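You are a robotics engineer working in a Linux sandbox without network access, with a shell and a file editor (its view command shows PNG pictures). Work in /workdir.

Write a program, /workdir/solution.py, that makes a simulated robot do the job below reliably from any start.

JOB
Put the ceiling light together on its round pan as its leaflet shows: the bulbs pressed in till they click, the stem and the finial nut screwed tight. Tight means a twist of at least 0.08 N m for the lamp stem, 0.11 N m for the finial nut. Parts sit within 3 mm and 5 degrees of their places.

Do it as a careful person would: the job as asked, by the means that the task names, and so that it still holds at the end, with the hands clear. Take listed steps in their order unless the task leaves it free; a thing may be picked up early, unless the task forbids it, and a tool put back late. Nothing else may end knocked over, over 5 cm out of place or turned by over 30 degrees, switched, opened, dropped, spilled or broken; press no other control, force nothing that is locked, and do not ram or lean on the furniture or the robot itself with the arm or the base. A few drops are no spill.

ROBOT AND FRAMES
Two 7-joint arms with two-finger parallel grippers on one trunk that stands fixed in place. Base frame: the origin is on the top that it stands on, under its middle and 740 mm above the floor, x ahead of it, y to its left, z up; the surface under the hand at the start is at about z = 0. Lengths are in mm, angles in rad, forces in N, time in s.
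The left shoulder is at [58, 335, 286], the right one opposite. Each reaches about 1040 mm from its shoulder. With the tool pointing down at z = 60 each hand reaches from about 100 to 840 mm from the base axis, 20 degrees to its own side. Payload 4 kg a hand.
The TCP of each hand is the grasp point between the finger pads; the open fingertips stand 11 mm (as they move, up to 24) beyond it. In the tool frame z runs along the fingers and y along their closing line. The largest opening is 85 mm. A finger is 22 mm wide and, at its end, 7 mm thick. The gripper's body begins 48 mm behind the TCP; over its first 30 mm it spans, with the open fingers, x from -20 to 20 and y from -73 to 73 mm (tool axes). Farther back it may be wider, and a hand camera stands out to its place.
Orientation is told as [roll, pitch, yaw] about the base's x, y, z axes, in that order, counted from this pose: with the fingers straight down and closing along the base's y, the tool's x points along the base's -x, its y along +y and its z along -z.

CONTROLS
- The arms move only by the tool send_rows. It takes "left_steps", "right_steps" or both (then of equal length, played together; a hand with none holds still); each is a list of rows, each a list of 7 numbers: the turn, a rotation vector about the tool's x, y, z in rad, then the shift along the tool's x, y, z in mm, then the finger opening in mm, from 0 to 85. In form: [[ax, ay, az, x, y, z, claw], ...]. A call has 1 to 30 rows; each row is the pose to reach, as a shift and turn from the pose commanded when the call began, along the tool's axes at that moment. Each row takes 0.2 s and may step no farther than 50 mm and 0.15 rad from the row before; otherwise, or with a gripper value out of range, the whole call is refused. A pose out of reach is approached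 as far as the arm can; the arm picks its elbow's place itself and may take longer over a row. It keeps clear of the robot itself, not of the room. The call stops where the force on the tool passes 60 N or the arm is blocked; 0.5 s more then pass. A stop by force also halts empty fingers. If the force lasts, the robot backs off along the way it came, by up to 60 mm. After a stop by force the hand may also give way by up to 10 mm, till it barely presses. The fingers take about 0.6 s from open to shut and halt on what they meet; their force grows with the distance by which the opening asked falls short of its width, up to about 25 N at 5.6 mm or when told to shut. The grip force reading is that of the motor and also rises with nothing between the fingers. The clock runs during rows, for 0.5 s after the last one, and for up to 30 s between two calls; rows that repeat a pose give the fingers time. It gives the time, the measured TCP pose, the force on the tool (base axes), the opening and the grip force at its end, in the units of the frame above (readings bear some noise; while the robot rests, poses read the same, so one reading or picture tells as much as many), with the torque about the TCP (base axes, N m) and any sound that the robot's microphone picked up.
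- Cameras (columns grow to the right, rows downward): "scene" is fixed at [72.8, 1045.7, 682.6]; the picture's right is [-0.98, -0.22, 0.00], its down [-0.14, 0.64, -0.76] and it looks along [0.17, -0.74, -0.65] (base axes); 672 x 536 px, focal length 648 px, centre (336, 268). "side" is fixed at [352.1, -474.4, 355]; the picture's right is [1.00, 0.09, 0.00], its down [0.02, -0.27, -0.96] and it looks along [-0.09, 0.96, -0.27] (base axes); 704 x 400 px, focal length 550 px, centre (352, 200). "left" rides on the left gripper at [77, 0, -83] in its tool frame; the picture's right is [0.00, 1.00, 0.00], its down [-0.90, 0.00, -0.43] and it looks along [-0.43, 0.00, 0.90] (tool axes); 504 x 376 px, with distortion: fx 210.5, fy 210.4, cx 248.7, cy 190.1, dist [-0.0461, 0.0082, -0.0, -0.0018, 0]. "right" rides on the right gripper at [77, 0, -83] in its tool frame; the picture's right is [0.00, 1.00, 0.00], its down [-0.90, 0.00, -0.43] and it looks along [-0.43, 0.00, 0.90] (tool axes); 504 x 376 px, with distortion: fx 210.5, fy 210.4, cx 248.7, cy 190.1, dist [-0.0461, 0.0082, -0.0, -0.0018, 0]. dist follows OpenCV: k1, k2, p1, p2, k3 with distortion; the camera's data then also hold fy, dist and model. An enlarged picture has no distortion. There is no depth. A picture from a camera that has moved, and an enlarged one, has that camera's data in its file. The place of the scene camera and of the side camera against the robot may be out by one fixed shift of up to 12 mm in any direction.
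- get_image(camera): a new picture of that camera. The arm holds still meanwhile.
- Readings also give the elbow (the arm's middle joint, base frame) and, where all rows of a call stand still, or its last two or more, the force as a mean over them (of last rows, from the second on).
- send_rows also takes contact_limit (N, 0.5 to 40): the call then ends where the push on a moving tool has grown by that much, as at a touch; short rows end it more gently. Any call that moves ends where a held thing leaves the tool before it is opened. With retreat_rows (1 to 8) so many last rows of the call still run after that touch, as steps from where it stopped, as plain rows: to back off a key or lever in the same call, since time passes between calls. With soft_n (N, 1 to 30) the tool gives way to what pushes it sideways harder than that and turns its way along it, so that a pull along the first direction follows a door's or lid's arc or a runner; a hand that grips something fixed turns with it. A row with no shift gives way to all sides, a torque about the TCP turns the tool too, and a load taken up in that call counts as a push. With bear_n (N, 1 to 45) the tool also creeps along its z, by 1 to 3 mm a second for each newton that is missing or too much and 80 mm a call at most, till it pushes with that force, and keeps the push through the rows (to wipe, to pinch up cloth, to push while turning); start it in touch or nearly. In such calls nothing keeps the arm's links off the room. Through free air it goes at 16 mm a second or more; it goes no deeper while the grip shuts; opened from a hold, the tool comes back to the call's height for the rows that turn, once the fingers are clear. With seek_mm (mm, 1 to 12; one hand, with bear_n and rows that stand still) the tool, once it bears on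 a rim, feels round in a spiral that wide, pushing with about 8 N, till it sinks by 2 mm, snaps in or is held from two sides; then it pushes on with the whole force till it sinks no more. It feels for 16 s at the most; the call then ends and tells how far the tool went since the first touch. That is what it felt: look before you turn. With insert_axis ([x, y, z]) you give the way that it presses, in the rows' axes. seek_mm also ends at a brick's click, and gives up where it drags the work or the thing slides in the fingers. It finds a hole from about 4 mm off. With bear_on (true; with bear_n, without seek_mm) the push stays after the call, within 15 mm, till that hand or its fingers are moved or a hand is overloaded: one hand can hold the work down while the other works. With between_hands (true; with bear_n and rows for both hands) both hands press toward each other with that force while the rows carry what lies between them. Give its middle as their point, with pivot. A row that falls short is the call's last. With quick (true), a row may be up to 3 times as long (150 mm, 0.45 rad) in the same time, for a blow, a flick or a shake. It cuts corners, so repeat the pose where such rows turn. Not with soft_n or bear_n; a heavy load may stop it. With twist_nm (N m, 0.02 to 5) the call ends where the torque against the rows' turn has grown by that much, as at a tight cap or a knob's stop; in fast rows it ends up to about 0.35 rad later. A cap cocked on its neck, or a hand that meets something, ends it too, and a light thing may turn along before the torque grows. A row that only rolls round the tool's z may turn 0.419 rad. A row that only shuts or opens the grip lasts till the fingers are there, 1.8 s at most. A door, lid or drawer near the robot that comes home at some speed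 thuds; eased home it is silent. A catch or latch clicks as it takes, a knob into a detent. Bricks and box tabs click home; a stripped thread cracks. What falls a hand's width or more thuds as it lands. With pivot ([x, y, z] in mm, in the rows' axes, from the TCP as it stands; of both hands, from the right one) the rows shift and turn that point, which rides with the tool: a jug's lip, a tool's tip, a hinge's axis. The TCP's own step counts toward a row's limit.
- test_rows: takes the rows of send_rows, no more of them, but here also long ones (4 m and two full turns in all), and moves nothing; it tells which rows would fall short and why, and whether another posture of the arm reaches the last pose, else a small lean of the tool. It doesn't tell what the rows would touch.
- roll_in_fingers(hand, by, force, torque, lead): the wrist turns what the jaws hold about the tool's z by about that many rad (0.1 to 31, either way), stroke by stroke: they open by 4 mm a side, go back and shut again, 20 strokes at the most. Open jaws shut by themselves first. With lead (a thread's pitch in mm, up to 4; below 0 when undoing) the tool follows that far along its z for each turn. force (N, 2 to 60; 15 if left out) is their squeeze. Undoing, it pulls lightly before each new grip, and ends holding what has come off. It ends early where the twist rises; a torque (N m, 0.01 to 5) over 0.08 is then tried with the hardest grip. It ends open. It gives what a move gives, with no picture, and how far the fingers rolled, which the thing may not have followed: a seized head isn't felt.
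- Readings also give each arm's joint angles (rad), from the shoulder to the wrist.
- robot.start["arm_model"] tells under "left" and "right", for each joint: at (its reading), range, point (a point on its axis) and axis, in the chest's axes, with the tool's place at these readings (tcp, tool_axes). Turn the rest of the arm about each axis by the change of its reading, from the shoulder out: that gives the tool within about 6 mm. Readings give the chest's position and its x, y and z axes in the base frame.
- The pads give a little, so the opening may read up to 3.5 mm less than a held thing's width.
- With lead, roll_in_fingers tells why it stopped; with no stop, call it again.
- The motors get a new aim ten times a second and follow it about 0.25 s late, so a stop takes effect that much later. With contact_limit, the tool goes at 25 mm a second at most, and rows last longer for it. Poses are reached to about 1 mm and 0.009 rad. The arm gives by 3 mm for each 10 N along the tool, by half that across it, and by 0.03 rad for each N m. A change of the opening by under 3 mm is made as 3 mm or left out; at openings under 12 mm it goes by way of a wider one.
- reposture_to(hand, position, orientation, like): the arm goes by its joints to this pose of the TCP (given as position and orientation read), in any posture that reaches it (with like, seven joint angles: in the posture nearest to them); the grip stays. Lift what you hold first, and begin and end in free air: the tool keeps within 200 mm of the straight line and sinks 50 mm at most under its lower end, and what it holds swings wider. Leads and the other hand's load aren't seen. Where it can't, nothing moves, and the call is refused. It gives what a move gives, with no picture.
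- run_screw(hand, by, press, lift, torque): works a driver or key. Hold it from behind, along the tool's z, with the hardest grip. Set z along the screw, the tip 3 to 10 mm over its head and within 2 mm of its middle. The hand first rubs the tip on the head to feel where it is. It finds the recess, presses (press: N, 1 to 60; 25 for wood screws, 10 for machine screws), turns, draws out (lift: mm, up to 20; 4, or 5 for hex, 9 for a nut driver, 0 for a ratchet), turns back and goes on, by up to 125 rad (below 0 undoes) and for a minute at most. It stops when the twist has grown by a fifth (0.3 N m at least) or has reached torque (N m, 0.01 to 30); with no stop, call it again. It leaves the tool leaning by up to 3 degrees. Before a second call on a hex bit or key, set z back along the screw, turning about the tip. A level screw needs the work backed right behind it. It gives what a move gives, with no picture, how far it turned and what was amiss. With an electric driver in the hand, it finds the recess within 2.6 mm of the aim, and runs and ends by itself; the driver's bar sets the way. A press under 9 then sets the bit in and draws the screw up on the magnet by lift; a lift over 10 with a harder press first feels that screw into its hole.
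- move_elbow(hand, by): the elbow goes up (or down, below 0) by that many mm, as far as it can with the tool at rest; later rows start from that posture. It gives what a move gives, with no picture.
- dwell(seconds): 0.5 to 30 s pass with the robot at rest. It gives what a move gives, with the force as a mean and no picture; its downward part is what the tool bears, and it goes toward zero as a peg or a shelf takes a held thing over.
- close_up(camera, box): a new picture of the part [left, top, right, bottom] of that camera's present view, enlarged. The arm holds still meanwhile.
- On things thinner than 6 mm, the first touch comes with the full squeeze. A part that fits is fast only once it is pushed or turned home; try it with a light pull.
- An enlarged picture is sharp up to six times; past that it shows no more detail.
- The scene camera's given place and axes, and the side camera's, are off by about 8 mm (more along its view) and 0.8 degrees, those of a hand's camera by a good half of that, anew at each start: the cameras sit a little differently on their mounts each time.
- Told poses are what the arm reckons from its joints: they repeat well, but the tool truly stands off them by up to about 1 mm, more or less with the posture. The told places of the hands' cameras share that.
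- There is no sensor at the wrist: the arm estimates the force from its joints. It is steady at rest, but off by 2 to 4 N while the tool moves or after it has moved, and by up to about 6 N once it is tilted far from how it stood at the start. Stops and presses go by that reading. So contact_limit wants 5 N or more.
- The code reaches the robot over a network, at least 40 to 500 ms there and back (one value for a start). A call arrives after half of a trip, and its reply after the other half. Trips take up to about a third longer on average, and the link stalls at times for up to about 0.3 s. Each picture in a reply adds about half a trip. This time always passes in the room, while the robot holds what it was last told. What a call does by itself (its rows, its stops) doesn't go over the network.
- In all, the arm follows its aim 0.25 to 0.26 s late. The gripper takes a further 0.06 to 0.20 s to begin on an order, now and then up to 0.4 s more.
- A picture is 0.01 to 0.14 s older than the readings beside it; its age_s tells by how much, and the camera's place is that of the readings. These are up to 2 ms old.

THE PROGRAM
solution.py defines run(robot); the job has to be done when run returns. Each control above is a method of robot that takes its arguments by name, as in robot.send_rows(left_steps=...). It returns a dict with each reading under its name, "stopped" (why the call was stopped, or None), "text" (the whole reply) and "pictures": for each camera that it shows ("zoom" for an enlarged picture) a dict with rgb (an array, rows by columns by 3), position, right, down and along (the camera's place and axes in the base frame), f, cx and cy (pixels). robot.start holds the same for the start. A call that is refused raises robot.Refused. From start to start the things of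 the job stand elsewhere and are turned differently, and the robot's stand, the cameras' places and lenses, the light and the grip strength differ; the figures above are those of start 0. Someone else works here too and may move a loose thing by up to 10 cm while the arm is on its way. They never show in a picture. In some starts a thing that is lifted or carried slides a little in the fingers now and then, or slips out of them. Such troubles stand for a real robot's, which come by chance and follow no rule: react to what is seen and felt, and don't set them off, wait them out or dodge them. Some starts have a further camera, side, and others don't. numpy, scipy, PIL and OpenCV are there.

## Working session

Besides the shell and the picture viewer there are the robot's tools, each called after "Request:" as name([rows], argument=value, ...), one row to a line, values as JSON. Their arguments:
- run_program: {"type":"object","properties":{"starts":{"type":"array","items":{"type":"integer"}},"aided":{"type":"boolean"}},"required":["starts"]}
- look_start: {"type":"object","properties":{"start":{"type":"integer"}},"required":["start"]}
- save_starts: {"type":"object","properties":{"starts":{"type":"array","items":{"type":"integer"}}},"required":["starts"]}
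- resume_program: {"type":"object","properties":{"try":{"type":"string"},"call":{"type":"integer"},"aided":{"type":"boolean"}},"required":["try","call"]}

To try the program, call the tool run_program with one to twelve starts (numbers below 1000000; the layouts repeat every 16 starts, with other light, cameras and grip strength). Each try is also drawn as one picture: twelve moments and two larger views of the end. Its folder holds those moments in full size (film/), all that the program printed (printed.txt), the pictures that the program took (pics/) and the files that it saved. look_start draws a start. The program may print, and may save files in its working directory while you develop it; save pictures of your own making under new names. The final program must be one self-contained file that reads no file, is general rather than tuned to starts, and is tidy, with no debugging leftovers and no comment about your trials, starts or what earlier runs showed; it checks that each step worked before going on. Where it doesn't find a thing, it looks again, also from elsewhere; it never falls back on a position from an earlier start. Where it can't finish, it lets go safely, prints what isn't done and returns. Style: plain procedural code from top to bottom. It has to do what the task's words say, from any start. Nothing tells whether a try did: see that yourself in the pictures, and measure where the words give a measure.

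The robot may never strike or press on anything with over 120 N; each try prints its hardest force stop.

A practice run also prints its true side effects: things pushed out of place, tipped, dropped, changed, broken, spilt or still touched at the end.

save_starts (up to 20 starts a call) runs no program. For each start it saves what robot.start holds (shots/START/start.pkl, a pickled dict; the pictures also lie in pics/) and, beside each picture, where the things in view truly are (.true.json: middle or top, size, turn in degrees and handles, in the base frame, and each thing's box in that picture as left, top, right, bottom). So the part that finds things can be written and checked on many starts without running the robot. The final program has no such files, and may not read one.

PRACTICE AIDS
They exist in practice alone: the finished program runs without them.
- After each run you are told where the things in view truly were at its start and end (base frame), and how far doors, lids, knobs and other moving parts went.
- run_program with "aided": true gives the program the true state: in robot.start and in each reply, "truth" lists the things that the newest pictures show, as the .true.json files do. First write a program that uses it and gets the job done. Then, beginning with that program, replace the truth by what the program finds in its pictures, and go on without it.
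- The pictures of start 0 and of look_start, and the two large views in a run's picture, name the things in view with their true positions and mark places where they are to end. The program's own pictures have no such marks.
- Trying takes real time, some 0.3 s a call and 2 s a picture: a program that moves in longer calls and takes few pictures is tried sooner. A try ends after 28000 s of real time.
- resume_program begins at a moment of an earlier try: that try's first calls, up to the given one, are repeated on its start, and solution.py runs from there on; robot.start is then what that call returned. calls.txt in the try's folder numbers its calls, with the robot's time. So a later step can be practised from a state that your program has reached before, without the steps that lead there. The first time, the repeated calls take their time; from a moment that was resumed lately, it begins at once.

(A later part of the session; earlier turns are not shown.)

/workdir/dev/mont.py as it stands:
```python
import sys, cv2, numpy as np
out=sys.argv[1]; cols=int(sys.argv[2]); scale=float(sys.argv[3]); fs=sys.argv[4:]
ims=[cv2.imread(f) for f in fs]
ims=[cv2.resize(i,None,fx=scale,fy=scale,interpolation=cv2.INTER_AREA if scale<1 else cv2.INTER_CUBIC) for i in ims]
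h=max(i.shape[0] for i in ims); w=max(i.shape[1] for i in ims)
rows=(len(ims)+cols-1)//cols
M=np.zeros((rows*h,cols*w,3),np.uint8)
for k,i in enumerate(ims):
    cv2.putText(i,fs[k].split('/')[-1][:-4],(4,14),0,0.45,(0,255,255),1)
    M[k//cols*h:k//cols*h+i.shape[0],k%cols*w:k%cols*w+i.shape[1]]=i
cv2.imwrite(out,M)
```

```bash
cd /workdir && cat src/g_world.py src/h_plan.py src/j_run.py
```

```text
# ---------------------------------------------------------------- the map of the table

def seen_of(solids, occluders, eye):
    """The edges of the solids (kind, pose) that neither they nor the occluders hide from the eye."""
    edges = np.vstack([placed(pose, PARTS[kind]["outline"](apply(inverse(pose), eye))) for kind, pose in solids])
    for kind, pose in occluders:
        edges = placed(pose, unhidden([placed(inverse(pose), edges)], PARTS[kind]["profile"], apply(inverse(pose), eye)))
    return edges


def lamp_outline(eye):
    return seen_of([("pan", np.eye(4))] + FITTED, FITTED, eye)


def part_points(kind, pose):
    return apply(pose, surface(PARTS[kind]["profile"], 1.5))


def lamp_points():
    return [part_points(kind, ROOM["pan"] @ seat) for kind, seat in [("pan", np.eye(4))] + FITTED]


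def leaflet_points(pose):
    points = grid(np.arange(0, 195, 1.5), steps(212, 1.5), [0.0])
    points[:, 2] = np.minimum(265, 5 + 1.755 * points[:, 0])
    return apply(pose, points)


def trunk_points():
    column = surface([(0, 50), (340, 50)], 1.9)
    return [column + shoulder(hand) * vec(1, 1, 0) for hand in HANDS] + [column]


def raised(heights, solids):
    heights = heights.copy()
    for points in solids:
        np.maximum.at(heights, cells_of(points), points[:, 2])
    return cv2.morphologyEx(heights, cv2.MORPH_CLOSE, np.ones((2, 2)))


def swollen(heights, margin):
    return cv2.dilate(heights, cv2.getStructuringElement(cv2.MORPH_ELLIPSE, [2 * round(margin / CELL) + 1] * 2))


def heights_without(thing=None):
    """The height of what stands on each cell."""
    if "clutter" not in ROOM:
        return np.zeros(PLAN, np.float32)
    return raised(ROOM["clutter"], lamp_points() + [part_points(*other.values()) for other in LOOSE if other is not thing])


def clutter_heights(views, known):
    """Heights of what looks unlike the table from every side and is none of the known solids."""
    for view in views:
        tint, unknown = tints(view), np.ones(view["colour"].shape[:2], np.uint8)
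        for points in known:
            pixels = np.clip(project(view, points[::len(points) // 2000 + 1]), -9999, 9999)
            cv2.fillConvexPoly(unknown, cv2.convexHull(pixels.astype(np.int32)), 0)
        sharp = cv2.morphologyEx(tint[..., 0], cv2.MORPH_GRADIENT, np.ones((3, 3))) > 0.25
        odd = ((norm(tint[..., 1:] * vec(1, 2)) > 0.25) | (tint[..., 0] < -0.85) | sharp).astype(np.uint8)
        odd, unknown = cv2.morphologyEx(odd, cv2.MORPH_CLOSE, np.ones((9, 9))), cv2.erode(unknown, np.ones((11, 11)))
        view["odd"] = np.dstack([odd * unknown, unknown])
    levels, slices = (2, 8, 14, 20, 27, 35, 45, 60, 80, 100), []
    for z in levels[:-1]:
        odd, unknown = mean_plan(views, z, lambda view: on_plan(view, np.float32(view["odd"]), z)).transpose(2, 0, 1)
        slices.append(odd > 0.85 * unknown + 0.02)
    heights, labels = np.zeros(PLAN, np.float32), cv2.connectedComponents(slices[0].astype(np.uint8))[1]
    for solid, top in zip(np.logical_and.accumulate(slices), levels[1:]):
        narrowed = cv2.erode((slices[0] & ~solid).astype(np.uint8), np.ones((4, 4)))    # a thing ends where it narrows
        heights[solid & ~np.isin(labels, labels[narrowed > 0])] = top
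    lightness = mean_plan(views, 0, lambda view: on_plan(view, tints(view)[..., 0], 0))[100:300, :, 0]
    heights[:, np.quantile(lightness, 0.7, axis=0) < -0.5] = 8                          # beyond the table's edge
    return cv2.erode(heights, np.ones((3, 3)))


def distinct(kind, found, least):
    """The poses of the finds that score enough and don't overlap, the best first."""
    poses = []
    for pose, score in sorted(found, key=lambda item: -item[1]):
        if score > least and all(norm(middle(kind, pose) - middle(kind, other)) > 19 for other in poses):
            poses.append(pose)
    return poses


def best_finds(kind, views, count, allowed):
    """Up to count finds of that kind; if one that has been handled isn't clearly seen, it may have fallen."""
    found, least = find(kind, views, allowed), PARTS[kind]["score"]
    if kind in LYING and kind in LAST and len(distinct(kind, found, least + 0.07)) < count:
        found += find_fallen(kind, views, allowed)
    return distinct(kind, found, least)[:count]


def find_pan(views):
    poses = best_finds("pan", views, 1, np.ones(PLAN, bool))
    if not poses:
        raise Trouble("the pan wasn't seen")
    ROOM.update(pan=at_height(poses[0], ROOM["pan"][2, 3]) if FITTED else poses[0], lost=False)


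def map_table(views, wanted):
    """Finds the pan, the wanted parts and whatever else is in the way."""
    find_pan(views)
    fixed, LOOSE[:] = trunk_points() + [leaflet_points(pose) for pose in find_leaflets(views)], []
    for kind in sorted(set(wanted), key=list(PARTS).index):
        taken = [part_points(*thing.values()) for thing in LOOSE if (kind, thing["kind"]) != ("ring", "bulb")]
        allowed = raised(np.zeros(PLAN, np.float32), fixed + taken + lamp_points()[1:]) < (4 if kind == "ring" else 15)
        LOOSE.extend({"kind": kind, "pose": pose} for pose in best_finds(kind, views, wanted.count(kind), allowed))
    known = fixed + lamp_points() + [part_points(*thing.values()) for thing in LOOSE]
    ROOM["clutter"] = raised(clutter_heights(views, known), fixed)


# ---------------------------------------------------------------- choosing hands, grips and ways

LEANS = (0, 0.12, -0.12, 0.25, -0.25, 0.42, -0.42, 0.62, -0.62)
# Per kind that may lie: its axis's height then, and the places along it for the pads, each with the width there.
LYING = {"bulb": dict(rest=10.5, anchors={21: 21, 32: 21, 44: 21, 54: 21}),
         "finial": dict(rest=12.6, anchors={-2: 23, 12: 26}),
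         "stem": dict(rest=9.5, anchors={43: 12, 73: 22})}


def hand_points(width):
    """Points on the gripper, its camera and the wrist, in the tool frame."""
    w, t, points = width / 2, tip_of(width), []
    for low, high in (((-6, w, t - 3), (6, w + 7, t)), ((-11, w, t - 37), (11, w + 7, t - 3)), ((-8, w, t - 42), (8, w + 13, t - 7)),
                      ((-14, w, t - 56), (14, w + 31, t - 42)), ((-20, 0, -100), (20, 70, -52)), ((-38, 0, -200), (38, 38, -100)),
                      ((-57, 0, -122), (-32, 15, -84)), ((62, 0, -116), (98, 15, -84)), ((35, 0, -175), (78, 48, -135)),
                      ((-50, 0, -360), (50, 50, -200))):
        counts = (vec(*high) - low) / (7 + (t - high[2]) / 8)
        points.append(grid(*[np.linspace(a, b, int(count) + 2) for a, b, count in zip(low, high, counts)]))
    points = np.vstack(points)
    return np.vstack([points, points * vec(1, -1, 1)])


def overlap(heights, poses, points, margins=0):
    """For each pose, how deep the points (lowered by their margins) reach into the heights."""
    spots = points @ poses[:, :3, :3].transpose(0, 2, 1) + poses[:, None, :3, 3]
    return (heights[cells_of(spots)] + margins - spots[..., 2]).max(1)


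def strain(hand, poses, rise=45):
    """The cost of each pose for the arm, with a straight way down to it from that much higher."""
    least = np.minimum(ease(hand, poses), ease(hand, shifted(poses, rise * EZ)))
    return np.where(least >= 0, 1.5 * (1 - least) ** 2, np.inf) + 0.05 * abs(lean_and_twist(hand, poses)[1])


def cost(hand, poses, widths, heights, rise=45):
    """The cost of each pose for the arm, for the room that the opened hand has there and for earlier failures there."""
    flat, widths = poses.reshape(-1, 4, 4), np.broadcast_to(widths, poses.shape[:-2]).ravel()
    total, tight, loose = strain(hand, flat, rise), swollen(heights, 2), swollen(heights, 8)
    for width in np.unique(widths):
        points = hand_points(width + PLAY)
        margins = np.clip(-points[:, 2] / 5, 0, 14)
        for some in np.array_split(np.flatnonzero(np.isfinite(total) & (widths == width)), len(total) // 2000 + 1):
            deep, near = overlap(tight, flat[some], points, margins / 3), overlap(loose, flat[some], points, margins)
            total[some] += np.where(deep > 0, 8 + deep / 2, 0) + np.clip(near / 10, 0, 1.2)
    for missed in MISSED:
        offsets = inverse(missed) @ flat
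        total += 3 * ((norm(offsets[:, :3, 3]) < 15) & (abs(offsets[:, 1, 1]) > 0.9))
    return total.reshape(poses.shape[:-2])


def is_lying(pose):
    return pose[2, 2] < 0.8


def levelled(pose):
    """The pose; if the part lies, rolled so that its x is level."""
    return rolled(pose, np.arctan2(-pose[2, 0], pose[2, 1])) if is_lying(pose) else pose


def upright_grips(kind):
    """Tool poses in the part's frame for a grip along its axis, what each costs, and the width gripped."""
    grips, part = [], PARTS[kind]
    for lean, side in grid(LEANS[:1 if kind in SCREWED else None], all_round(24)):
        x = np.clip(18 * lean, -7, 7)
        tips = pointing_down((part["floor"] + (11 - abs(x)) * abs(np.sin(lean))) * EZ, side, lean)
        grips.append((tips @ frame(-vec(x, 0, tip_of(part["width"]))), 2.5 * abs(lean), part["width"]))
    return [np.array(column) for column in zip(*grips)]


def lying_grips(kind):
    """The same for a lying part, across it or end to end; the first grip is the one for handing it over."""
    grips, part, length = [], LYING[kind], length_of(kind)
    holds = [(anchor, side, width, 0) for anchor, width in part["anchors"].items() for side in (np.pi, 0)]
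    holds += [(length / 2, side, length, 1) for side in (np.pi / 2, -np.pi / 2) if length < 70]
    for anchor, side, width, extra in holds:
        for lean, roll in [(lean, 0) for lean in LEANS] + [(0, roll) for roll in (0.22, -0.22) if not extra]:
            z = 1.7 - part["rest"] + 9 * abs(np.sin(lean)) + (width / 2 + 10) * abs(roll)
            tips = rolled(np.eye(4), roll) @ inverse(lying(np.zeros(3), 0)) @ pointing_down(vec(anchor, 0, z), side, lean)
            grips.append((backed(tips, tip_of(width)), extra + 2.5 * abs(lean) + 6 * abs(roll), width))
    return [np.array(column) for column in zip(*grips)]


def seats(kind):
    """The poses in the pan's frame where the part may go."""
    z = SEATS[kind]["z"] * EZ
    if kind == "bulb":
        free = [socket for socket in SOCKETS if all(norm(socket[:2] - seat[:2, 3]) > 9 for _, seat in FITTED)]
        return np.array([standing(socket + z, yaw) for socket in free for yaw in all_round(2)])
    return np.array([standing(z, yaw) for yaw in all_round(1 if kind == "reflector" else 24)])


def seat_costs(hand, kind, grips, heights):
    """For each seat and each grip, the cost of putting the part there."""
    rise = SEATS[kind]["rise"]
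    return cost(hand, ROOM["pan"] @ seats(kind)[:, None] @ grips, PARTS[kind]["width"], heights, rise)


def room_around(heights, places):
    """How far the bare table reaches around each place."""
    return cv2.distanceTransform((heights < 1).astype(np.uint8), cv2.DIST_L2, 5)[cells_of(places)] * CELL


def free_spots(kind, pose, heights):
    """Poses in which the part can be put down on bare table."""
    places = grid(np.arange(180.0, 480, 10), steps(420, 10), [0])
    spare = room_around(heights, places) - max(radius_of(kind), length_of(kind) / 2 * is_lying(pose))
    best = [np.argmax(np.where(abs(places[:, 1] - y) < 50, np.minimum(spare, 45) - abs(places[:, 0] - 330) / 20, -99))
            for y in steps(400, 100)]
    places = [places[k] for k in best if spare[k] > 12]
    if is_lying(pose):
        return [backed(lying(place + LYING[kind]["rest"] * EZ, a), length_of(kind) / 2) for place in places for a in all_round(12)]
    return [standing(place, a) for place in places + [pose[:3, 3]] * int(pose[2, 3] < 3) for a in all_round(12)]


def handier_place(hand):
    """The small shift of the pan, over bare table, that lets a hand stand plumb over it at ease; mostly none."""
    shifts = np.array([np.zeros(3)] + [radius * level(a) for radius in (20, 30, 38) for a in all_round(24)])
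    grips, total = upright_grips("stem")[0], []
    stems = [thing["pose"] @ grips for thing in LOOSE if thing["kind"] == "stem"]
    for arm in HANDS:
        relay = 2.5 * any(np.isinf(strain(arm, stem)).all() for stem in stems)
        total.append([relay + strain(arm, shifted(ROOM["pan"] @ seats("stem")[0] @ grips, shift), 60).min() for shift in shifts])
    heights = raised(ROOM["clutter"], [part_points(*thing.values()) for thing in LOOSE])
    possible = room_around(heights, ROOM["pan"][:3, 3] + shifts) > radius_of("pan") + 4
    possible &= ease(hand, np.array([shifted(AIM[hand], shift) for shift in shifts])) > 0
    return shifts[np.argmin(np.where(possible | (norm(shifts) == 0), np.min(total, 0) + norm(shifts) / 40, np.inf))]


def plan(thing):
    """The cost, hand, grip and width for taking the part, and the spot to put it first if it can't be fitted from there."""
    kind, pose, heights = thing["kind"], thing["pose"], heights_without(thing)
    grips, extra, widths = upright_grips(kind)
    onward = np.array([seat_costs(hand, kind, grips, heights).min(0) + extra for hand in HANDS])
    if is_lying(pose):
        (grips, extra, widths), pose = lying_grips(kind), levelled(pose)
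        onward = np.where(np.arange(len(grips)) == 0, onward.min(1)[::-1, None], np.inf)
    here = np.array([cost(hand, pose @ grips, widths, heights) for hand in HANDS])
    total, spots = [here + onward], []
    if total[0].min() > 2:
        spots = free_spots(kind, pose, heights)
    if spots:
        there = np.array([cost(hand, np.array(spots)[:, None] @ grips, widths, heights) for hand in HANDS]).transpose(1, 0, 2)
        total += list(2.5 + here + extra + there + (there + onward).min((1, 2), keepdims=True))
    way, hand, grip = np.unravel_index(np.argmin(total), np.shape(total))
    return np.min(total), HANDS[hand], grips[grip], widths[grip], ([None] + spots)[way]


# ---------------------------------------------------------------- the job

ORDER = ["reflector", "bulb", "bulb", "bulb", "stem", "dome", "ring", "finial"]
NAMES = {"stem": "lamp stem", "dome": "dome shade", "ring": "trim ring", "finial": "finial nut"}


def begin(robot):
    take_readings(robot.start)
    for hand in HANDS:
        picture = robot.start["pictures"][hand]
        AIM[hand], CLAW[hand] = told(hand), 85.0
        LENS[hand] = {"size": vec(*picture["rgb"].shape[1::-1]), "centre": vec(picture["cx"], picture["cy"]), "f": picture["f"]}


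def back_off(robot):
    """Draws both hands clear of the work and parks those that are empty."""
    if len(LOAD) > 1:
        giver = next(iter(LOAD))
        let_go(robot, giver, -60 * AIM[giver][:3, 2])
    for hand in HANDS:
        if hand not in LOAD and CLAW[hand] < 1:
            set_claw(robot, hand, 30)
        if AIM[hand][2, 3] < 290:
            away = -AIM[hand][:3, 2] if hand not in LOAD and AIM[hand][2, 3] > 200 else EZ
            play(robot, hand, way_to(hand, shifted(AIM[hand], 60 * away)))
        if hand not in LOAD:
            park(robot, hand)


def take_stock(robot, setbacks):
    """Backs off and looks at the table anew. A bulb is gripped afresh; a part that keeps giving trouble is put down."""
    back_off(robot)
    for hand in HANDS:
        if hand not in MOUNT:
            calibrate(robot, hand)
    for hand in list(LOAD):
        if LOAD[hand]["kind"] == "bulb" and not held_across(hand):
            hand_back(robot, hand)
    if LOAD and setbacks % 3 == 0:
        put_down(robot, next(iter(LOAD)))
    shift = 30 * level(2.2 * setbacks) * (setbacks > 0)
    if not LOAD:
        map_table(survey(robot, shift), ORDER[len(FITTED):])
    elif ROOM.get("lost"):
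        find_pan(survey(robot, shift))


def work(robot):
    """Does the next thing that the job needs."""
    holder = next(iter(LOAD), None)
    if holder is None:
        hand, spot = pick(robot, ORDER[len(FITTED)])
        if spot is not None:
            put_down(robot, hand, spot)
    elif held_across(holder):
        hand_over(robot, holder)
    else:
        fit_load(robot, holder)


def finish(robot):
    """Leaves the hands empty and clear, and tells what isn't done."""
    for _ in range(3):
        with suppress(Trouble, robot.Refused):
            back_off(robot)
            if not LOAD:
                break
            put_down(robot, next(iter(LOAD)))
    if len(FITTED) < len(ORDER):
        print("Not fitted:", ", ".join(NAMES.get(kind, kind) for kind in ORDER[len(FITTED):]))


def run(robot):
    begin(robot)
    setbacks, turns, unsure = 0, 0, True
    while len(FITTED) < len(ORDER) and setbacks < 9 and turns < 24 and NOW["t"] < TIME_LIMIT:
        done, turns = len(FITTED), turns + 1
        try:
            if unsure:
                take_stock(robot, setbacks)
            unsure = False
            work(robot)
        except (Trouble, robot.Refused) as trouble:
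            print("Setback:", trouble)
            setbacks, unsure = setbacks + 1, True
        if len(FITTED) > done:
            setbacks, turns = 0, 0
    finish(robot)
```

```bash
cd /workdir && cat src/i_steps.py
```

```text
# ---------------------------------------------------------------- getting about

def lift_needed(hand, poses, heights):
    """For each pose, how much higher the hand and its load must be to pass well clear of the heights."""
    points = hand_points(CLAW[hand])
    if hand in LOAD:
        points = np.vstack([points, apply(LOAD[hand]["pose"], surface(PARTS[LOAD[hand]["kind"]]["profile"], 12))])
    return np.maximum(overlap(swollen(heights, 24), poses, points) + 25, 0)


def travel(robot, hand, goal):
    """Up, across and down to the goal, high enough to clear all that stands on the way."""
    start = AIM[hand]
    way = np.array([at_height(pose, 0) for pose in [start] + across(hand, start, goal)])
    z = max(start[2, 3], goal[2, 3], min(lift_needed(hand, way, np.maximum(heights_without(), 110)).max(), 330))
    sweep = abs(heading(goal[:3, 3] - shoulder(hand)) - heading(start[:3, 3] - shoulder(hand)))
    for leg in np.array_split(way[1:], 1 + int(sweep / 1.3)):
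        unwind(robot, hand, z)
        move(robot, hand, *way_to(hand, at_height(AIM[hand], z)), *[within_reach(hand, at_height(pose, z)) for pose in leg])
    unwind(robot, hand, z)
    move(robot, hand, *way_to(hand, goal))


def park(robot, hand):
    rest = pointing_down(vec(260, 700 * SIDE[hand], 330), 0.9 * SIDE[hand])
    if norm(AIM[hand][:3, 3] - rest[:3, 3]) > 20:
        travel(robot, hand, rest)


def calibrate(robot, hand):
    set_claw(robot, hand, 85.0)
    for x, y in ((440, 200), (380, 330), (400, 50), (330, 480)):
        travel(robot, hand, pointing_down(vec(x, y * SIDE[hand], 270), 0.0, -0.55))
        if measure_mount(hand, gripper_pictures(robot, hand)):
            return park(robot, hand)
    raise Trouble(f"the {hand} camera couldn't make out its own fingers")


def survey(robot, shift):
    """Pictures of the whole table, taken by the empty hands."""
    views, hands = [], [hand for hand in HANDS if hand not in LOAD]
    for hand in HANDS:
        park(robot, hand)
    for hand in hands:
        ys = [680, 450, 225, 0, -225][:5 if len(hands) == 1 else 4 if hand == "left" else 3]
        for x, y in [(230, y) for y in ys] + [(480, y) for y in ys[::-1]]:
            travel(robot, hand, pointing_down(vec(x, y * SIDE[hand], 300) + shift, 0.0))
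            views += [picture_of(robot, hand, box) for box in ((0, 0, 292, 218), (212, 0, 504, 218))]
        park(robot, hand)
    add_table_colour(views)
    return views


# ---------------------------------------------------------------- close looks

def look_at(robot, hand, kind, pose):
    if kind == "dome":
        return look(robot, hand, apply(pose, length_of(kind) * EZ), 70)
    return look(robot, hand, middle(kind, pose), 20 + 1.2 * max(2 * radius_of(kind), length_of(kind) * (kind != "stem" or 0.7)))


def turned_about(pose, about, spin):
    return about @ frame(np.zeros(3), turn(spin)) @ inverse(about) @ pose


def glass_shows(view, pose):
    """How much yellower the picture is at a bulb's glass than at its cap."""
    cap, glass = np.log(sample(view["colour"], project(view, apply(pose, np.outer((17, 42), EZ)))) + 4) @ vec(0, 1, -1)
    return glass - cap


def sight_part(robot, hand, kind, pose):
    """The pose of a part that rests near the given one, from a close look."""
    view, outline_of, about = look_at(robot, hand, kind, pose), PARTS[kind]["outline"], frame(middle(kind, pose))
    wide, narrow, found = grid(steps(8, 0.8), steps(8, 0.8), [0]), grid(steps(4, 0.8), steps(4, 0.8), [0]), []
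    if is_lying(pose):
        for end in (0, np.pi):
            start, _ = search_part([view], outline_of, [turned_about(pose, about, EZ * (end + a)) for a in steps(0.2, 0.05)], wide, 3.0)
            found.append(search_part([view], outline_of, [rolled(start, a) for a in all_round(24)[:12]], narrow, 3.0))
        pose = max(found, key=lambda item: item[1] + (kind == "bulb") * glass_shows(view, item[0]))[0]
        about, depth = levelled(pose) @ frame(length_of(kind) / 2 * EZ), kind != "stem"    # a thin shaft tells no depth
        shift, spin = (2, 1.5 * depth, 2), (0.03 * depth, 0.05, 0.1)
    else:
        pose, _ = search_part([view], outline_of, [rolled(pose, a) for a in steps(0.1 * (kind == "reflector"), 0.025)], wide, 3.0)
        about, shift, spin = frame(middle(kind, pose)), (2, 2, 1.5), (0.004, 0.004, 0.03)
    pose, share = fit_part([view], outline_of, pose, about, shift, spin)
    if share < 0.5 or abs(middle(kind, pose)[2] - about[2, 3]) > 10:
        raise Trouble(f"the {kind} isn't where it was")
    return pose


def held_across(hand):
    return abs(LOAD[hand]["pose"][2, 2]) < 0.6


def sight_load(robot, hand, viewer=None):
    """Measures how the held part sits in the fingers; the other hand's camera, as viewer, tells only how it is turned."""
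    load = LOAD[hand]
    blade_shows = load["kind"] == "bulb" and (viewer or held_across(hand))
    rolls = all_round(48)[:24] if blade_shows else steps(0.15 * (load["kind"] == "reflector"), 0.05)
    view = look_at(robot, viewer or hand, load["kind"], AIM[hand] @ load["pose"])
    tool = AIM[hand]
    before = tool @ load["pose"]
    along = unit(np.cross(np.cross(tool[:3, 1], before[:3, 2]), tool[:3, 1]))
    pads = frame(apply(tool, 12 * EZ), np.array([np.cross(tool[:3, 1], along), tool[:3, 1], along]).T)

    def beside_pads(eye):
        outline = PARTS[load["kind"]]["outline"](eye)
        x, y, z = apply(load["pose"], outline[:, :3]).T
        return outline[(abs(x) > 12) | (abs(y) < load["width"] / 2 - 1) | (z > tip_of(load["width"]) + 4)]

    shifts = grid(steps(7.5, 0.75), steps(3 * bool(viewer), 1), np.arange(-6, 7 if viewer else 21, 0.75)) @ tool[:3, :3].T
    slid, _ = search_part([view], beside_pads, [rolled(before, roll) for roll in rolls], shifts, 3.0)
    before = frame(before[:3, 3], slid[:3, :3])
    tilts = [turned_about(before, pads, a * EY) for a in steps(0.4 if held_across(hand) else 0.16, 0.04)]
    tilted, _ = search_part([view], beside_pads, tilts, shifts, 3.0)
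    spread = (1.5, 1.5 if viewer else 0.3, 1.5), (0.004, 0.02, 0.05 * (len(rolls) > 1))
    fits = [fit_part([view], beside_pads, start, pads, *spread) for start in (before, slid, tilted)]
    pose, share = fits[np.argmax([fits[0][1], fits[1][1] - 0.02, fits[2][1] - 0.06])]
    if share < 0.25:
        raise Trouble(f"the {load['kind']} can't be made out in the {hand} hand")
    if viewer:
        pose = shifted(pose, pads[:3, 3] - apply(pose @ inverse(before), pads[:3, 3]))
    load["pose"] = inverse(tool) @ pose


def sight_lamp(robot, hand, spot):
    """Measures the pan's pose, most exactly about the spot (in the pan's frame); its height only while the sockets show."""
    pan, solids = at_height(ROOM["pan"], LEVEL.get(hand, ROOM["pan"][2, 3])), [("pan", np.eye(4))] + FITTED
    hiding = FITTED + [(LOAD[hand]["kind"], inverse(pan) @ told(hand) @ LOAD[hand]["pose"])] if hand in LOAD else FITTED
    views = [look(robot, hand, apply(pan, 0.6 * spot[2] * EZ), 230), look(robot, hand, apply(pan, spot), 110 - spot[2] / 2)]
    pan, _ = search_part(views[:1], lambda eye: seen_of(solids, hiding, eye), [rolled(pan, a) for a in steps(0.15, 0.025)],
                         grid(steps(10, 1), steps(10, 1), [0]))
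    rise = 0.5 * (len(FITTED) < 4)
    pan, share = fit_part(views[:1], lambda eye: seen_of(solids, hiding, eye), pan, pan, (2, 2, rise), (0, 0, 0.03), (4, 3, 2))
    if share < 0.3:
        ROOM["lost"] = True
        raise Trouble("the lamp isn't where it was")
    solids = [(kind, seat) for kind, seat in solids if kind in ("pan", "stem")]
    ROOM["pan"], _ = fit_part(views, lambda eye: seen_of(solids, hiding, eye), pan, pan, (1, 1, rise), (0, 0, 0.01), (6, 4, 3, 2))
    LEVEL[hand] = ROOM["pan"][2, 3]


# ---------------------------------------------------------------- taking and putting

def grip(robot, hand, kind, pose, width):
    """Shuts the fingers on the part, whose pose in the tool frame is given."""
    if not -5 < set_claw(robot, hand, 0) - width < 3:
        set_claw(robot, hand, min(85, width + 2 * PLAY))
        raise Trouble(f"the {hand} hand didn't get hold of the {kind}")
    LOAD[hand] = {"kind": kind, "pose": pose, "width": opening(hand)}


def let_go(robot, hand, away):
    if hand in LOAD:
        set_claw(robot, hand, min(85, LOAD.pop(hand)["width"] + PLAY + 1))
    move(robot, hand, *way_to(hand, shifted(AIM[hand], away)))


def pick(robot, kind):
    """Takes up a part of that kind; returns the hand, and the spot to take it to first, if any."""
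    for _ in range(3):
        plans = [(plan(thing), thing) for thing in LOOSE if thing["kind"] == kind]
        if not plans:
            raise Trouble(f"no {kind} was seen")
        (total, hand, hold, width, spot), thing = min(plans, key=lambda item: item[0][0])
        if total > 30:
            raise Trouble(f"neither hand can get at the {kind}")
        park(robot, OTHER[hand])
        set_claw(robot, hand, width + PLAY)
        before = thing["pose"]
        MISSED.append(levelled(before) @ hold)
        travel(robot, hand, shifted(MISSED[-1], 70 * EZ))
        thing["pose"] = sight_part(robot, hand, kind, before)
        MISSED.pop()
        if norm(thing["pose"][:3, 3] - before[:3, 3]) < 6:
            break
    else:
        raise Trouble(f"the {kind} doesn't keep its place")
    goal, up = levelled(thing["pose"]) @ hold, EZ if is_lying(thing["pose"]) else thing["pose"][:3, 2]
    move(robot, hand, within_reach(hand, shifted(goal, 65 * up)))
    short = feel(robot, hand, goal)
    MISSED.append(goal)
    if short > 4:
        set_claw(robot, hand, min(85, width + 2 * PLAY))
        raise Trouble(f"the {hand} hand met something on its way down to the {kind}")
    grip(robot, hand, kind, inverse(shifted(goal, short * up)) @ goal @ inverse(hold), width)
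    MISSED.pop()
    LOOSE[:] = [other for other in LOOSE if other is not thing]
    move(robot, hand, shifted(AIM[hand], 45 * up))
    return hand, spot


def put_down(robot, hand, spot=None):
    """Sets the held part on the table: on the spot, or else where there is room."""
    load, heights = LOAD[hand], heights_without()
    spots = free_spots(load["kind"], AIM[hand] @ load["pose"], heights) if spot is None else [spot]
    if not spots:
        raise Trouble(f"there is no room for the {load['kind']} on the table")
    spots = np.array([rolled(spot, a) for spot in spots for a in all_round(24 if is_lying(spot) else 1)])
    goals = spots @ inverse(load["pose"])
    best = np.argmin(cost(hand, goals, load["width"], heights) + 2.5 * norm(lean_and_twist(hand, goals)[0]))
    park(robot, OTHER[hand])
    travel(robot, hand, shifted(goals[best], 30 * EZ))
    feel(robot, hand, shifted(goals[best], -10 * EZ))
    LOOSE.append({"kind": load["kind"], "pose": spots[best]})
    let_go(robot, hand, 60 * EZ)


# ---------------------------------------------------------------- from hand to hand
# One hand holds the part across its axis and sees its lower end; the other holds it along its axis.

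def meeting_pose(hand):
    """A pose for the hand that grips across the part: low over bare table, with room for the other hand opposite."""
    heights, places = heights_without(), grid(np.arange(280.0, 460, 20), steps(400, 20), [80, 120, 170, 240])
    poses = {arm: np.array([pointing_down(place, SIDE[arm] * np.pi / 2, np.pi / 4) for place in places]) for arm in HANDS}
    total = sum(cost(arm, poses[arm], 70, heights, 70) for arm in HANDS) + places[:, 2] / 100
    return poses[hand][np.argmin(total - np.minimum(room_around(heights, places), 80) / 30)]


def crowding(crosswise, lengthwise, width):
    """For each pose of the hand that grips along the part, the cost of its nearness to the one that grips across it."""
    body, others = hand_points(width + 14), cKDTree(apply(crosswise, hand_points(width)))
    gaps = others.query([apply(pose, body[body[:, 2] < -10]) for pose in lengthwise])[0].min(1)
    return np.clip(20 - gaps, 0, None) / 2 + 0.2 * abs(lengthwise[:, :3, 1] @ crosswise[:3, 1])


def take_over(robot, giver, hold, width, side, slides=(0,)):
    """The other hand comes from that side and takes the part with that grip; the giver lets go and draws back."""
    taker, kind, held = OTHER[giver], LOAD[giver]["kind"], AIM[giver] @ LOAD[giver]["pose"]
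    set_claw(robot, taker, width + 14)
    travel(robot, taker, shifted(held @ hold, 70 * side))
    view, outline_of = look_at(robot, taker, kind, held), PARTS[kind]["outline"]
    shifts = grid(steps(6, 0.5), steps(6, 0.5), [0]) @ view["camera"][:3, :3].T
    seen, _ = search_part([view], outline_of, [backed(held, slide) for slide in slides], shifts, 3.0)
    seen, share = fit_part([view], outline_of, seen, frame(middle(kind, seen)), (1, 1, 1), (0, 0, 0))
    if share < 0.25:
        raise Trouble(f"the {taker} camera can't make out the {kind}")
    move(robot, taker, shifted(seen @ hold, 35 * side))
    short = feel(robot, taker, seen @ hold)
    if short > 4:
        raise Trouble(f"the hands didn't meet at the {kind}")
    grip(robot, taker, kind, inverse(shifted(seen @ hold, short * side)) @ seen, width)
    let_go(robot, giver, -60 * AIM[giver][:3, 2])


def hand_over(robot, giver):
    """Passes a part that is held across its axis to the other hand, in a grip that suits the lamp."""
    taker, kind = OTHER[giver], LOAD[giver]["kind"]
    park(robot, taker)
    travel(robot, giver, meeting_pose(giver))
    sight_load(robot, giver)
    tool, (grips, extra, widths) = AIM[giver], upright_grips(kind)
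    held = tool @ LOAD[giver]["pose"]
    grips = shifted(grips, max(0, apply(inverse(held), apply(tool, 14 * EZ))[2] + 13 - PARTS[kind]["floor"]) * EZ)
    heights = heights_without()
    total = seat_costs(taker, kind, grips, heights).min(0) + extra + crowding(tool, held @ grips, widths[0])
    total += sum(cost(taker, shifted(held @ grips, back * held[:3, 2]), widths[0] + PLAY, heights, 0) for back in (0, 70))
    take_over(robot, giver, grips[np.argmin(total)], widths[0], held[:3, 2])
    sight_load(robot, taker, giver)
    let_go(robot, giver, -40 * AIM[giver][:3, 2])
    park(robot, giver)


def hand_back(robot, giver):
    """Passes a bulb back, blade edge-on to the other hand's camera, so that it can be handed over afresh."""
    taker = OTHER[giver]
    meeting, (grips, _, widths) = meeting_pose(taker), lying_grips("bulb")
    helds = np.array([rolled(meeting @ inverse(grips[0]), a) for a in all_round(24)])
    tools = helds @ inverse(LOAD[giver]["pose"])
    total = cost(giver, tools, widths[0], heights_without(), 0) + crowding(meeting, tools, widths[0])
    best = np.argmin(total + abs(helds[:, :3, 1] @ meeting[:3, 2]))
    travel(robot, giver, tools[best])
    take_over(robot, giver, inverse(helds[best]) @ meeting, widths[0], -meeting[:3, 2], slides=(-4, 0, 4, 8, 12, 16))
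    park(robot, giver)


# ---------------------------------------------------------------- fitting a part to the lamp

def tool_for(hand, seat, z):
    """The tool's pose with its load over the seat, at that height."""
    return ROOM["pan"] @ at_height(seat, z) @ inverse(LOAD[hand]["pose"])


def hover(robot, hand, seat):
    """Brings the held part over its seat, and measures the pan and the part there."""
    load = LOAD[hand]
    kind, way, before = load["kind"], SEATS[load["kind"]], load["pose"]
    lookout = tool_for(hand, seat, way["look"])
    if way["aside"]:
        sides = np.array([shifted(lookout, aside * lookout[:3, 1]) for aside in (way["aside"], -way["aside"])])
        lifts = lift_needed(hand, sides, heights_without())
        sides = np.array([within_reach(hand, shifted(side, lift * EZ)) for side, lift in zip(sides, lifts)])
        lookout = sides[np.argmin(lifts / 50 - ease(hand, sides))]
    travel(robot, hand, lookout)
    sight_lamp(robot, hand, at_height(seat, 140 if way["look"] > 140 else SOCKET_TOP)[:3, 3])
    if way["aside"]:
        travel(robot, hand, tool_for(hand, seat, way["look"]))
    sight_load(robot, hand)
    if kind == "bulb" and norm(load["pose"][:3, 3] - before[:3, 3]) > 7:
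        raise Trouble("the bulb has slid in the fingers")
    if kind == "reflector":
        move(robot, hand, tool_for(hand, seat, way["entry"] + 4))
        sight_load(robot, hand)
        view = look(robot, hand, apply(ROOM["pan"], SOCKET_TOP * EZ), 200)
        ROOM["pan"], _ = fit_part([view], slots_outline, ROOM["pan"], ROOM["pan"], (1, 1, 0.5), (0, 0, 0.015), (4, 3, 2))


def lower(robot, hand, z, high, limit):
    """Lowers the hand toward height z, again as long as it gives way and sinks; returns how far above z it stays."""
    for _ in range(3):
        before = AIM[hand][2, 3]
        feel(robot, hand, at_height(AIM[hand], z - 9), limit)
        if AIM[hand][2, 3] < z + high or AIM[hand][2, 3] > before - 1:
            break
    return AIM[hand][2, 3] - z


def set_on_lamp(robot, hand, seat):
    """Lowers the held part to its seat; while it stays high, tries again a little to the side."""
    kind = LOAD[hand]["kind"]
    way = SEATS[kind]
    for k in range(way["tries"]):
        above = tool_for(hand, shifted(seat, way["slack"] * np.sqrt(k) * level(2.4 * k)), way["entry"])
        move(robot, hand, within_reach(hand, at_height(above, AIM[hand][2, 3])), above)
        high = lower(robot, hand, above[2, 3] - way["entry"] + way["z"], way["high"], 11 if kind == "bulb" else 6)
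        if high < -6:
            break
        if high < way["high"]:
            return
        move(robot, hand, at_height(AIM[hand], max(above[2, 3], AIM[hand][2, 3] + 4)))
    raise Trouble(f"the {kind} didn't go down into its place")


def slide_lamp(robot, hand, shift):
    """Slides the lamp on the table by the held reflector, whose holes sit over the sockets."""
    if shift.any():
        start = shifted(AIM[hand], 2 * EZ)
        move(robot, hand, start)
        feel(robot, hand, shifted(start, shift), 15)
        ROOM["pan"] = shifted(ROOM["pan"], (AIM[hand] - start)[:3, 3] * vec(1, 1, 0))


def press_home(robot, hand):
    for limit in (18, 26, 30):
        feel(robot, hand, shifted(AIM[hand], -9 * EZ), limit)
        if "snap" in HEARD:
            return
    raise Trouble("the bulb didn't click")


def screw_tight(robot, hand):
    """Screws down the part that stands on its thread, till the twist rises to its torque at the thread's end.
    The strokes are short, since in long ones the arm wanders and drags the lamp."""
    load, side, turned = LOAD.pop(hand), heading(AIM[hand][:3, 0]), 0
    kind = load["kind"]
    z = AIM[hand][2, 3] - max(0, inverse(load["pose"])[2, 3] - tip_of(load["width"]) - PARTS[kind]["floor"])
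    for _ in range(32):
        reply = take_readings(robot.roll_in_fingers(hand=hand, by=1.5, force=20, lead=1.5, torque=SCREWED[kind]["torque"]))
        AIM[hand], CLAW[hand], turned = told(hand), opening(hand), turned + reply["fingers rolled"]
        if "torque asked" in str(reply["stopped"]) and turned > SCREWED[kind]["turn"]:
            return
        move(robot, hand, pointing_down(vec(*ROOM["pan"][:2, 3], z - 0.2 * turned), side))
    raise Trouble(f"the {kind} didn't come tight")


def check_seated(robot, hand):
    """Looks at the part just let go; if it isn't at its seat, it counts as loose again."""
    kind, seat = FITTED[-1]
    sight_lamp(robot, hand, seat[:3, 3])
    pose = sight_part(robot, hand, kind, ROOM["pan"] @ seat)
    if norm(pose[:3, 3] - apply(ROOM["pan"], seat[:3, 3])) > 6:
        FITTED.pop()
        LOOSE.append({"kind": kind, "pose": pose})


def fit_load(robot, hand):
    """Puts the held part in its place on the lamp and makes sure of it."""
    kind = LOAD[hand]["kind"]
    park(robot, OTHER[hand])
    seat = seats(kind)[seat_costs(hand, kind, inverse(LOAD[hand]["pose"])[None], heights_without()).argmin()]
    MISSED.append(tool_for(hand, seat, seat[2, 3]))
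    hover(robot, hand, seat)
    HEARD.clear()
    set_on_lamp(robot, hand, seat)
    if kind == "reflector":
        slide_lamp(robot, hand, handier_place(hand))
    if kind == "bulb" and "snap" not in HEARD:
        press_home(robot, hand)
    if kind in SCREWED:
        screw_tight(robot, hand)
        seat = at_height(seat, SCREWED[kind]["z"])
    FITTED.append((kind, seat))
    MISSED.clear()
    let_go(robot, hand, 70 * EZ)
    if kind in ("reflector", "dome", "ring"):
        check_seated(robot, hand)
```

```bash
cd /workdir && grep -n "fit f\|TROUBLE\|plan " runs/039_start12/log.txt | head -40; ls runs/039_start12 | head -50; grep -n "TROUBLE" runs/039_start1{88,92,89,87}/log.txt
```

```text
84:   plan stem [478.6, -30.8, 7.3] [-0.0, 0.0, 15.9]: cost 0.01 left width 22.5 spot None
89:      fit f108_000_sight_part share 0.81 [478.5, -30.8, 6.7] [0.0, 0.1, 15.9] moved [-0.1, 0.0, -0.5]
146:   plan stem [512.8, -26.5, 10.3] [90.1, -0.5, -0.2]: cost 18.80 right width 22 spot [180. 222.]
153:      fit f187_001_sight_part share 0.39 [515.0, -27.2, 10.3] [88.3, -22.2, 25.0] moved [1.3, -2.2, -0.0]
154:!! TROUBLE in sight_part: the stem isn't where it was
206:   plan stem [513.8, -25.7, 10.6] [90.4, -0.9, -0.9]: cost 21.85 right width 22 spot [180. 222.]
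211:      fit f260_002_sight_part share 0.49 [516.8, -24.3, 10.7] [60.6, -81.0, 78.9] moved [1.4, 0.6, 0.0]
212:!! TROUBLE in sight_part: the stem isn't where it was
262:   plan stem [512.4, -26.0, 10.2] [90.2, -0.5, -0.1]: cost 20.40 right width 12 spot [180. 222.]
269:      fit f333_003_sight_part share 0.32 [515.2, -26.2, 10.2] [17.9, -119.6, 119.7] moved [1.9, -2.6, -0.0]
270:!! TROUBLE in sight_part: the stem isn't where it was
325:   plan stem [512.7, -26.4, 10.4] [90.1, -0.6, -0.3]: cost 24.71 right width 22 spot [180. 222.]
330:      fit f409_004_sight_part share 0.39 [514.9, -27.1, 10.4] [88.3, -22.1, 24.9] moved [1.3, -2.3, -0.0]
331:!! TROUBLE in sight_part: the stem isn't where it was
calls.txt
f108_000_sight_part.jpg
f187_001_sight_part.jpg
f260_002_sight_part.jpg
f333_003_sight_part.jpg
f409_004_sight_part.jpg
film
film.png
log.pks
log.txt
pics
printed.txt
solution.py
runs/039_start188/log.txt:238:!! TROUBLE in pick: the left hand met something on its way down to the bulb
runs/039_start188/log.txt:375:!! TROUBLE in pick: the stem slipped out of the left hand
runs/039_start192/log.txt:394:!! TROUBLE in pick: no ring was seen
runs/039_start189/log.txt:87:!! TROUBLE in pick: the left hand didn't get hold of the reflector
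runs/039_start187/log.txt:243:!! TROUBLE in sight_part: the bulb isn't where it was
```

```bash
cd /workdir && python3 dev/mont.py view/m12.png 2 1 runs/039_start12/f187_001_sight_part.jpg runs/039_start12/f260_002_sight_part.jpg runs/039_start12/f333_003_sight_part.jpg runs/039_start12/f409_004_sight_part.jpg; sed -n 222,240p runs/039_start188/log.txt; sed -n 1,3p runs/039_start192/log.txt; grep -n -A12 "MAP" runs/039_start192/log.txt | grep -v "#"
```

```text
   #203 348.0 send l [335.8, -2.8, 92.4] [-0.01, -0.02, -3.04] w20.9 F[0.4, 0.1, 0.9] q3 0.2 q7 -0.8  
   #204 350.4 send{'contact_limit': 11} l [335.3, -3.1, 78.2] [-0.01, -0.02, -3.04] w20.9 F[-0.1, -0.9, 2.8] q3 0.2 q7 -0.8 stopped in row 9 (left hand): touch 
   high bulb 1.5
   #205 351.9 send{'contact_limit': 18} l [334.8, -2.4, 77.0] [-0.01, -0.02, -3.04] w20.9 F[0.3, 0.7, -1.4] q3 0.2 q7 -0.8 stopped in row 3 (left hand): touch {'heard': 'snap'}
   #206 353.0 send l [335.9, -2.6, 77.6] [-0.01, -0.02, -3.04] w29.5 F[0.5, 0.3, 2.0] q3 0.2 q7 -0.8  
   #207 354.1 send l [335.9, -2.9, 147.7] [-0.01, -0.02, -3.04] w29.5 F[-0.4, 0.3, -0.4] q3 0.2 q7 -0.8  
== pick ['bulb'] after call 207
   plan bulb [362.0, -192.7, 10.2] [2.3, 126.5, 126.0]: cost 1.23 left width 21.0 spot None
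   #208 355.6 send l [336.0, -2.9, 147.6] [-0.01, -0.02, -3.04] w35.5 F[-0.4, 0.3, -0.4] q3 0.2 q7 -0.8  
   #209 356.8 send l [336.0, -2.9, 147.6] [-0.01, -0.02, -3.04] w27.6 F[-0.4, 0.3, -0.4] q3 0.2 q7 -0.8  
   #210 360.5 send l [363.4, -172.2, 159.2] [0.0, 0.0, 1.53] w27.6 F[-0.5, -0.1, -0.4] q3 -0.2 q7 0.5  
   #211 361.4 send l [363.3, -172.2, 95.9] [0.0, 0.0, 1.53] w27.6 F[-0.8, 0.5, 1.0] q3 -0.2 q7 0.5  
      fit f212_039_sight_part share 0.91 [362.9, -192.7, 11.9] [-19.6, -119.1, -119.1] moved [0.1, -0.8, 1.7]
   #213 362.6 send l [364.3, -171.8, 91.6] [0.0, 0.0, 1.53] w27.6 F[1.3, -0.4, 1.1] q3 -0.2 q7 0.5  
   #214 367.3 send{'contact_limit': 6} l [364.5, -172.1, 36.3] [0.0, 0.0, 1.53] w27.6 F[0.2, 0.0, 3.7] q3 -0.2 q7 0.5 stopped in row 21 (left hand): touch 
   #215 368.7 send l [364.4, -172.2, 36.3] [0.0, 0.0, 1.53] w35.3 F[0.8, 0.8, 1.6] q3 -0.2 q7 0.5  
!! TROUBLE in pick: the left hand met something on its way down to the bulb
== take_stock [] after call 215
   #216 369.7 send l [364.4, -171.2, 96.1] [0.0, 0.0, 1.53] w35.5 F[0.4, -0.8, 0.4] q3 -0.2 q7 0.5  
== take_stock [] after call 0
   #1 5.4 send l [259.5, 699.9, 333.6] [0.0, -0.0, -2.24] w85.1 F[0.1, -1.4, -1.4] q3 0.5 q7 0.3  
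   #2 6.2 send l [259.8, 699.7, 329.4] [0.0, -0.0, -2.24] w85.1 F[-1.2, -2.0, -1.1] q3 0.5 q7 0.3  
66:   MAP pan [238.5, 348.3, 0.3] [0.0, -0.0, -96.5] 
67-      reflector [143.5, 121.3, 20.9] 
68-      dome [175.0, 602.2, 59.1] 
69-      stem [419.9, 373.7, 69.1] 
70-      bulb [296.2, 119.9, 10.4] 
71-      bulb [417.4, 503.1, 18.1] 
72-      bulb [521.6, 132.9, 10.2] 
73-      finial [480.3, 284.4, 13.1]
74-== pick ['reflector'] after call 96
75-   plan reflector [143.5, 121.3, 0.9] [-0.0, 0.0, 163.9]: cost 0.39 right width 29 spot None
--
435:   MAP pan [272.2, 352.1, -0.2] [0.0, 0.0, -104.3] 
436-      finial [480.4, 284.6, 13.3] 
437-      ring [421.6, 503.6, 4.4]
438-== pick ['ring'] after call 406
439-   plan ring [421.6, 503.6, 0.9] [-0.0, -0.0, 0.0]: cost 0.01 left width 42 spot None
444-      fit f411_069_sight_part share 0.90 [421.1, 504.3, 0.3] [0.0, -0.0, 0.0] moved [-0.6, -0.0, -0.6]
```

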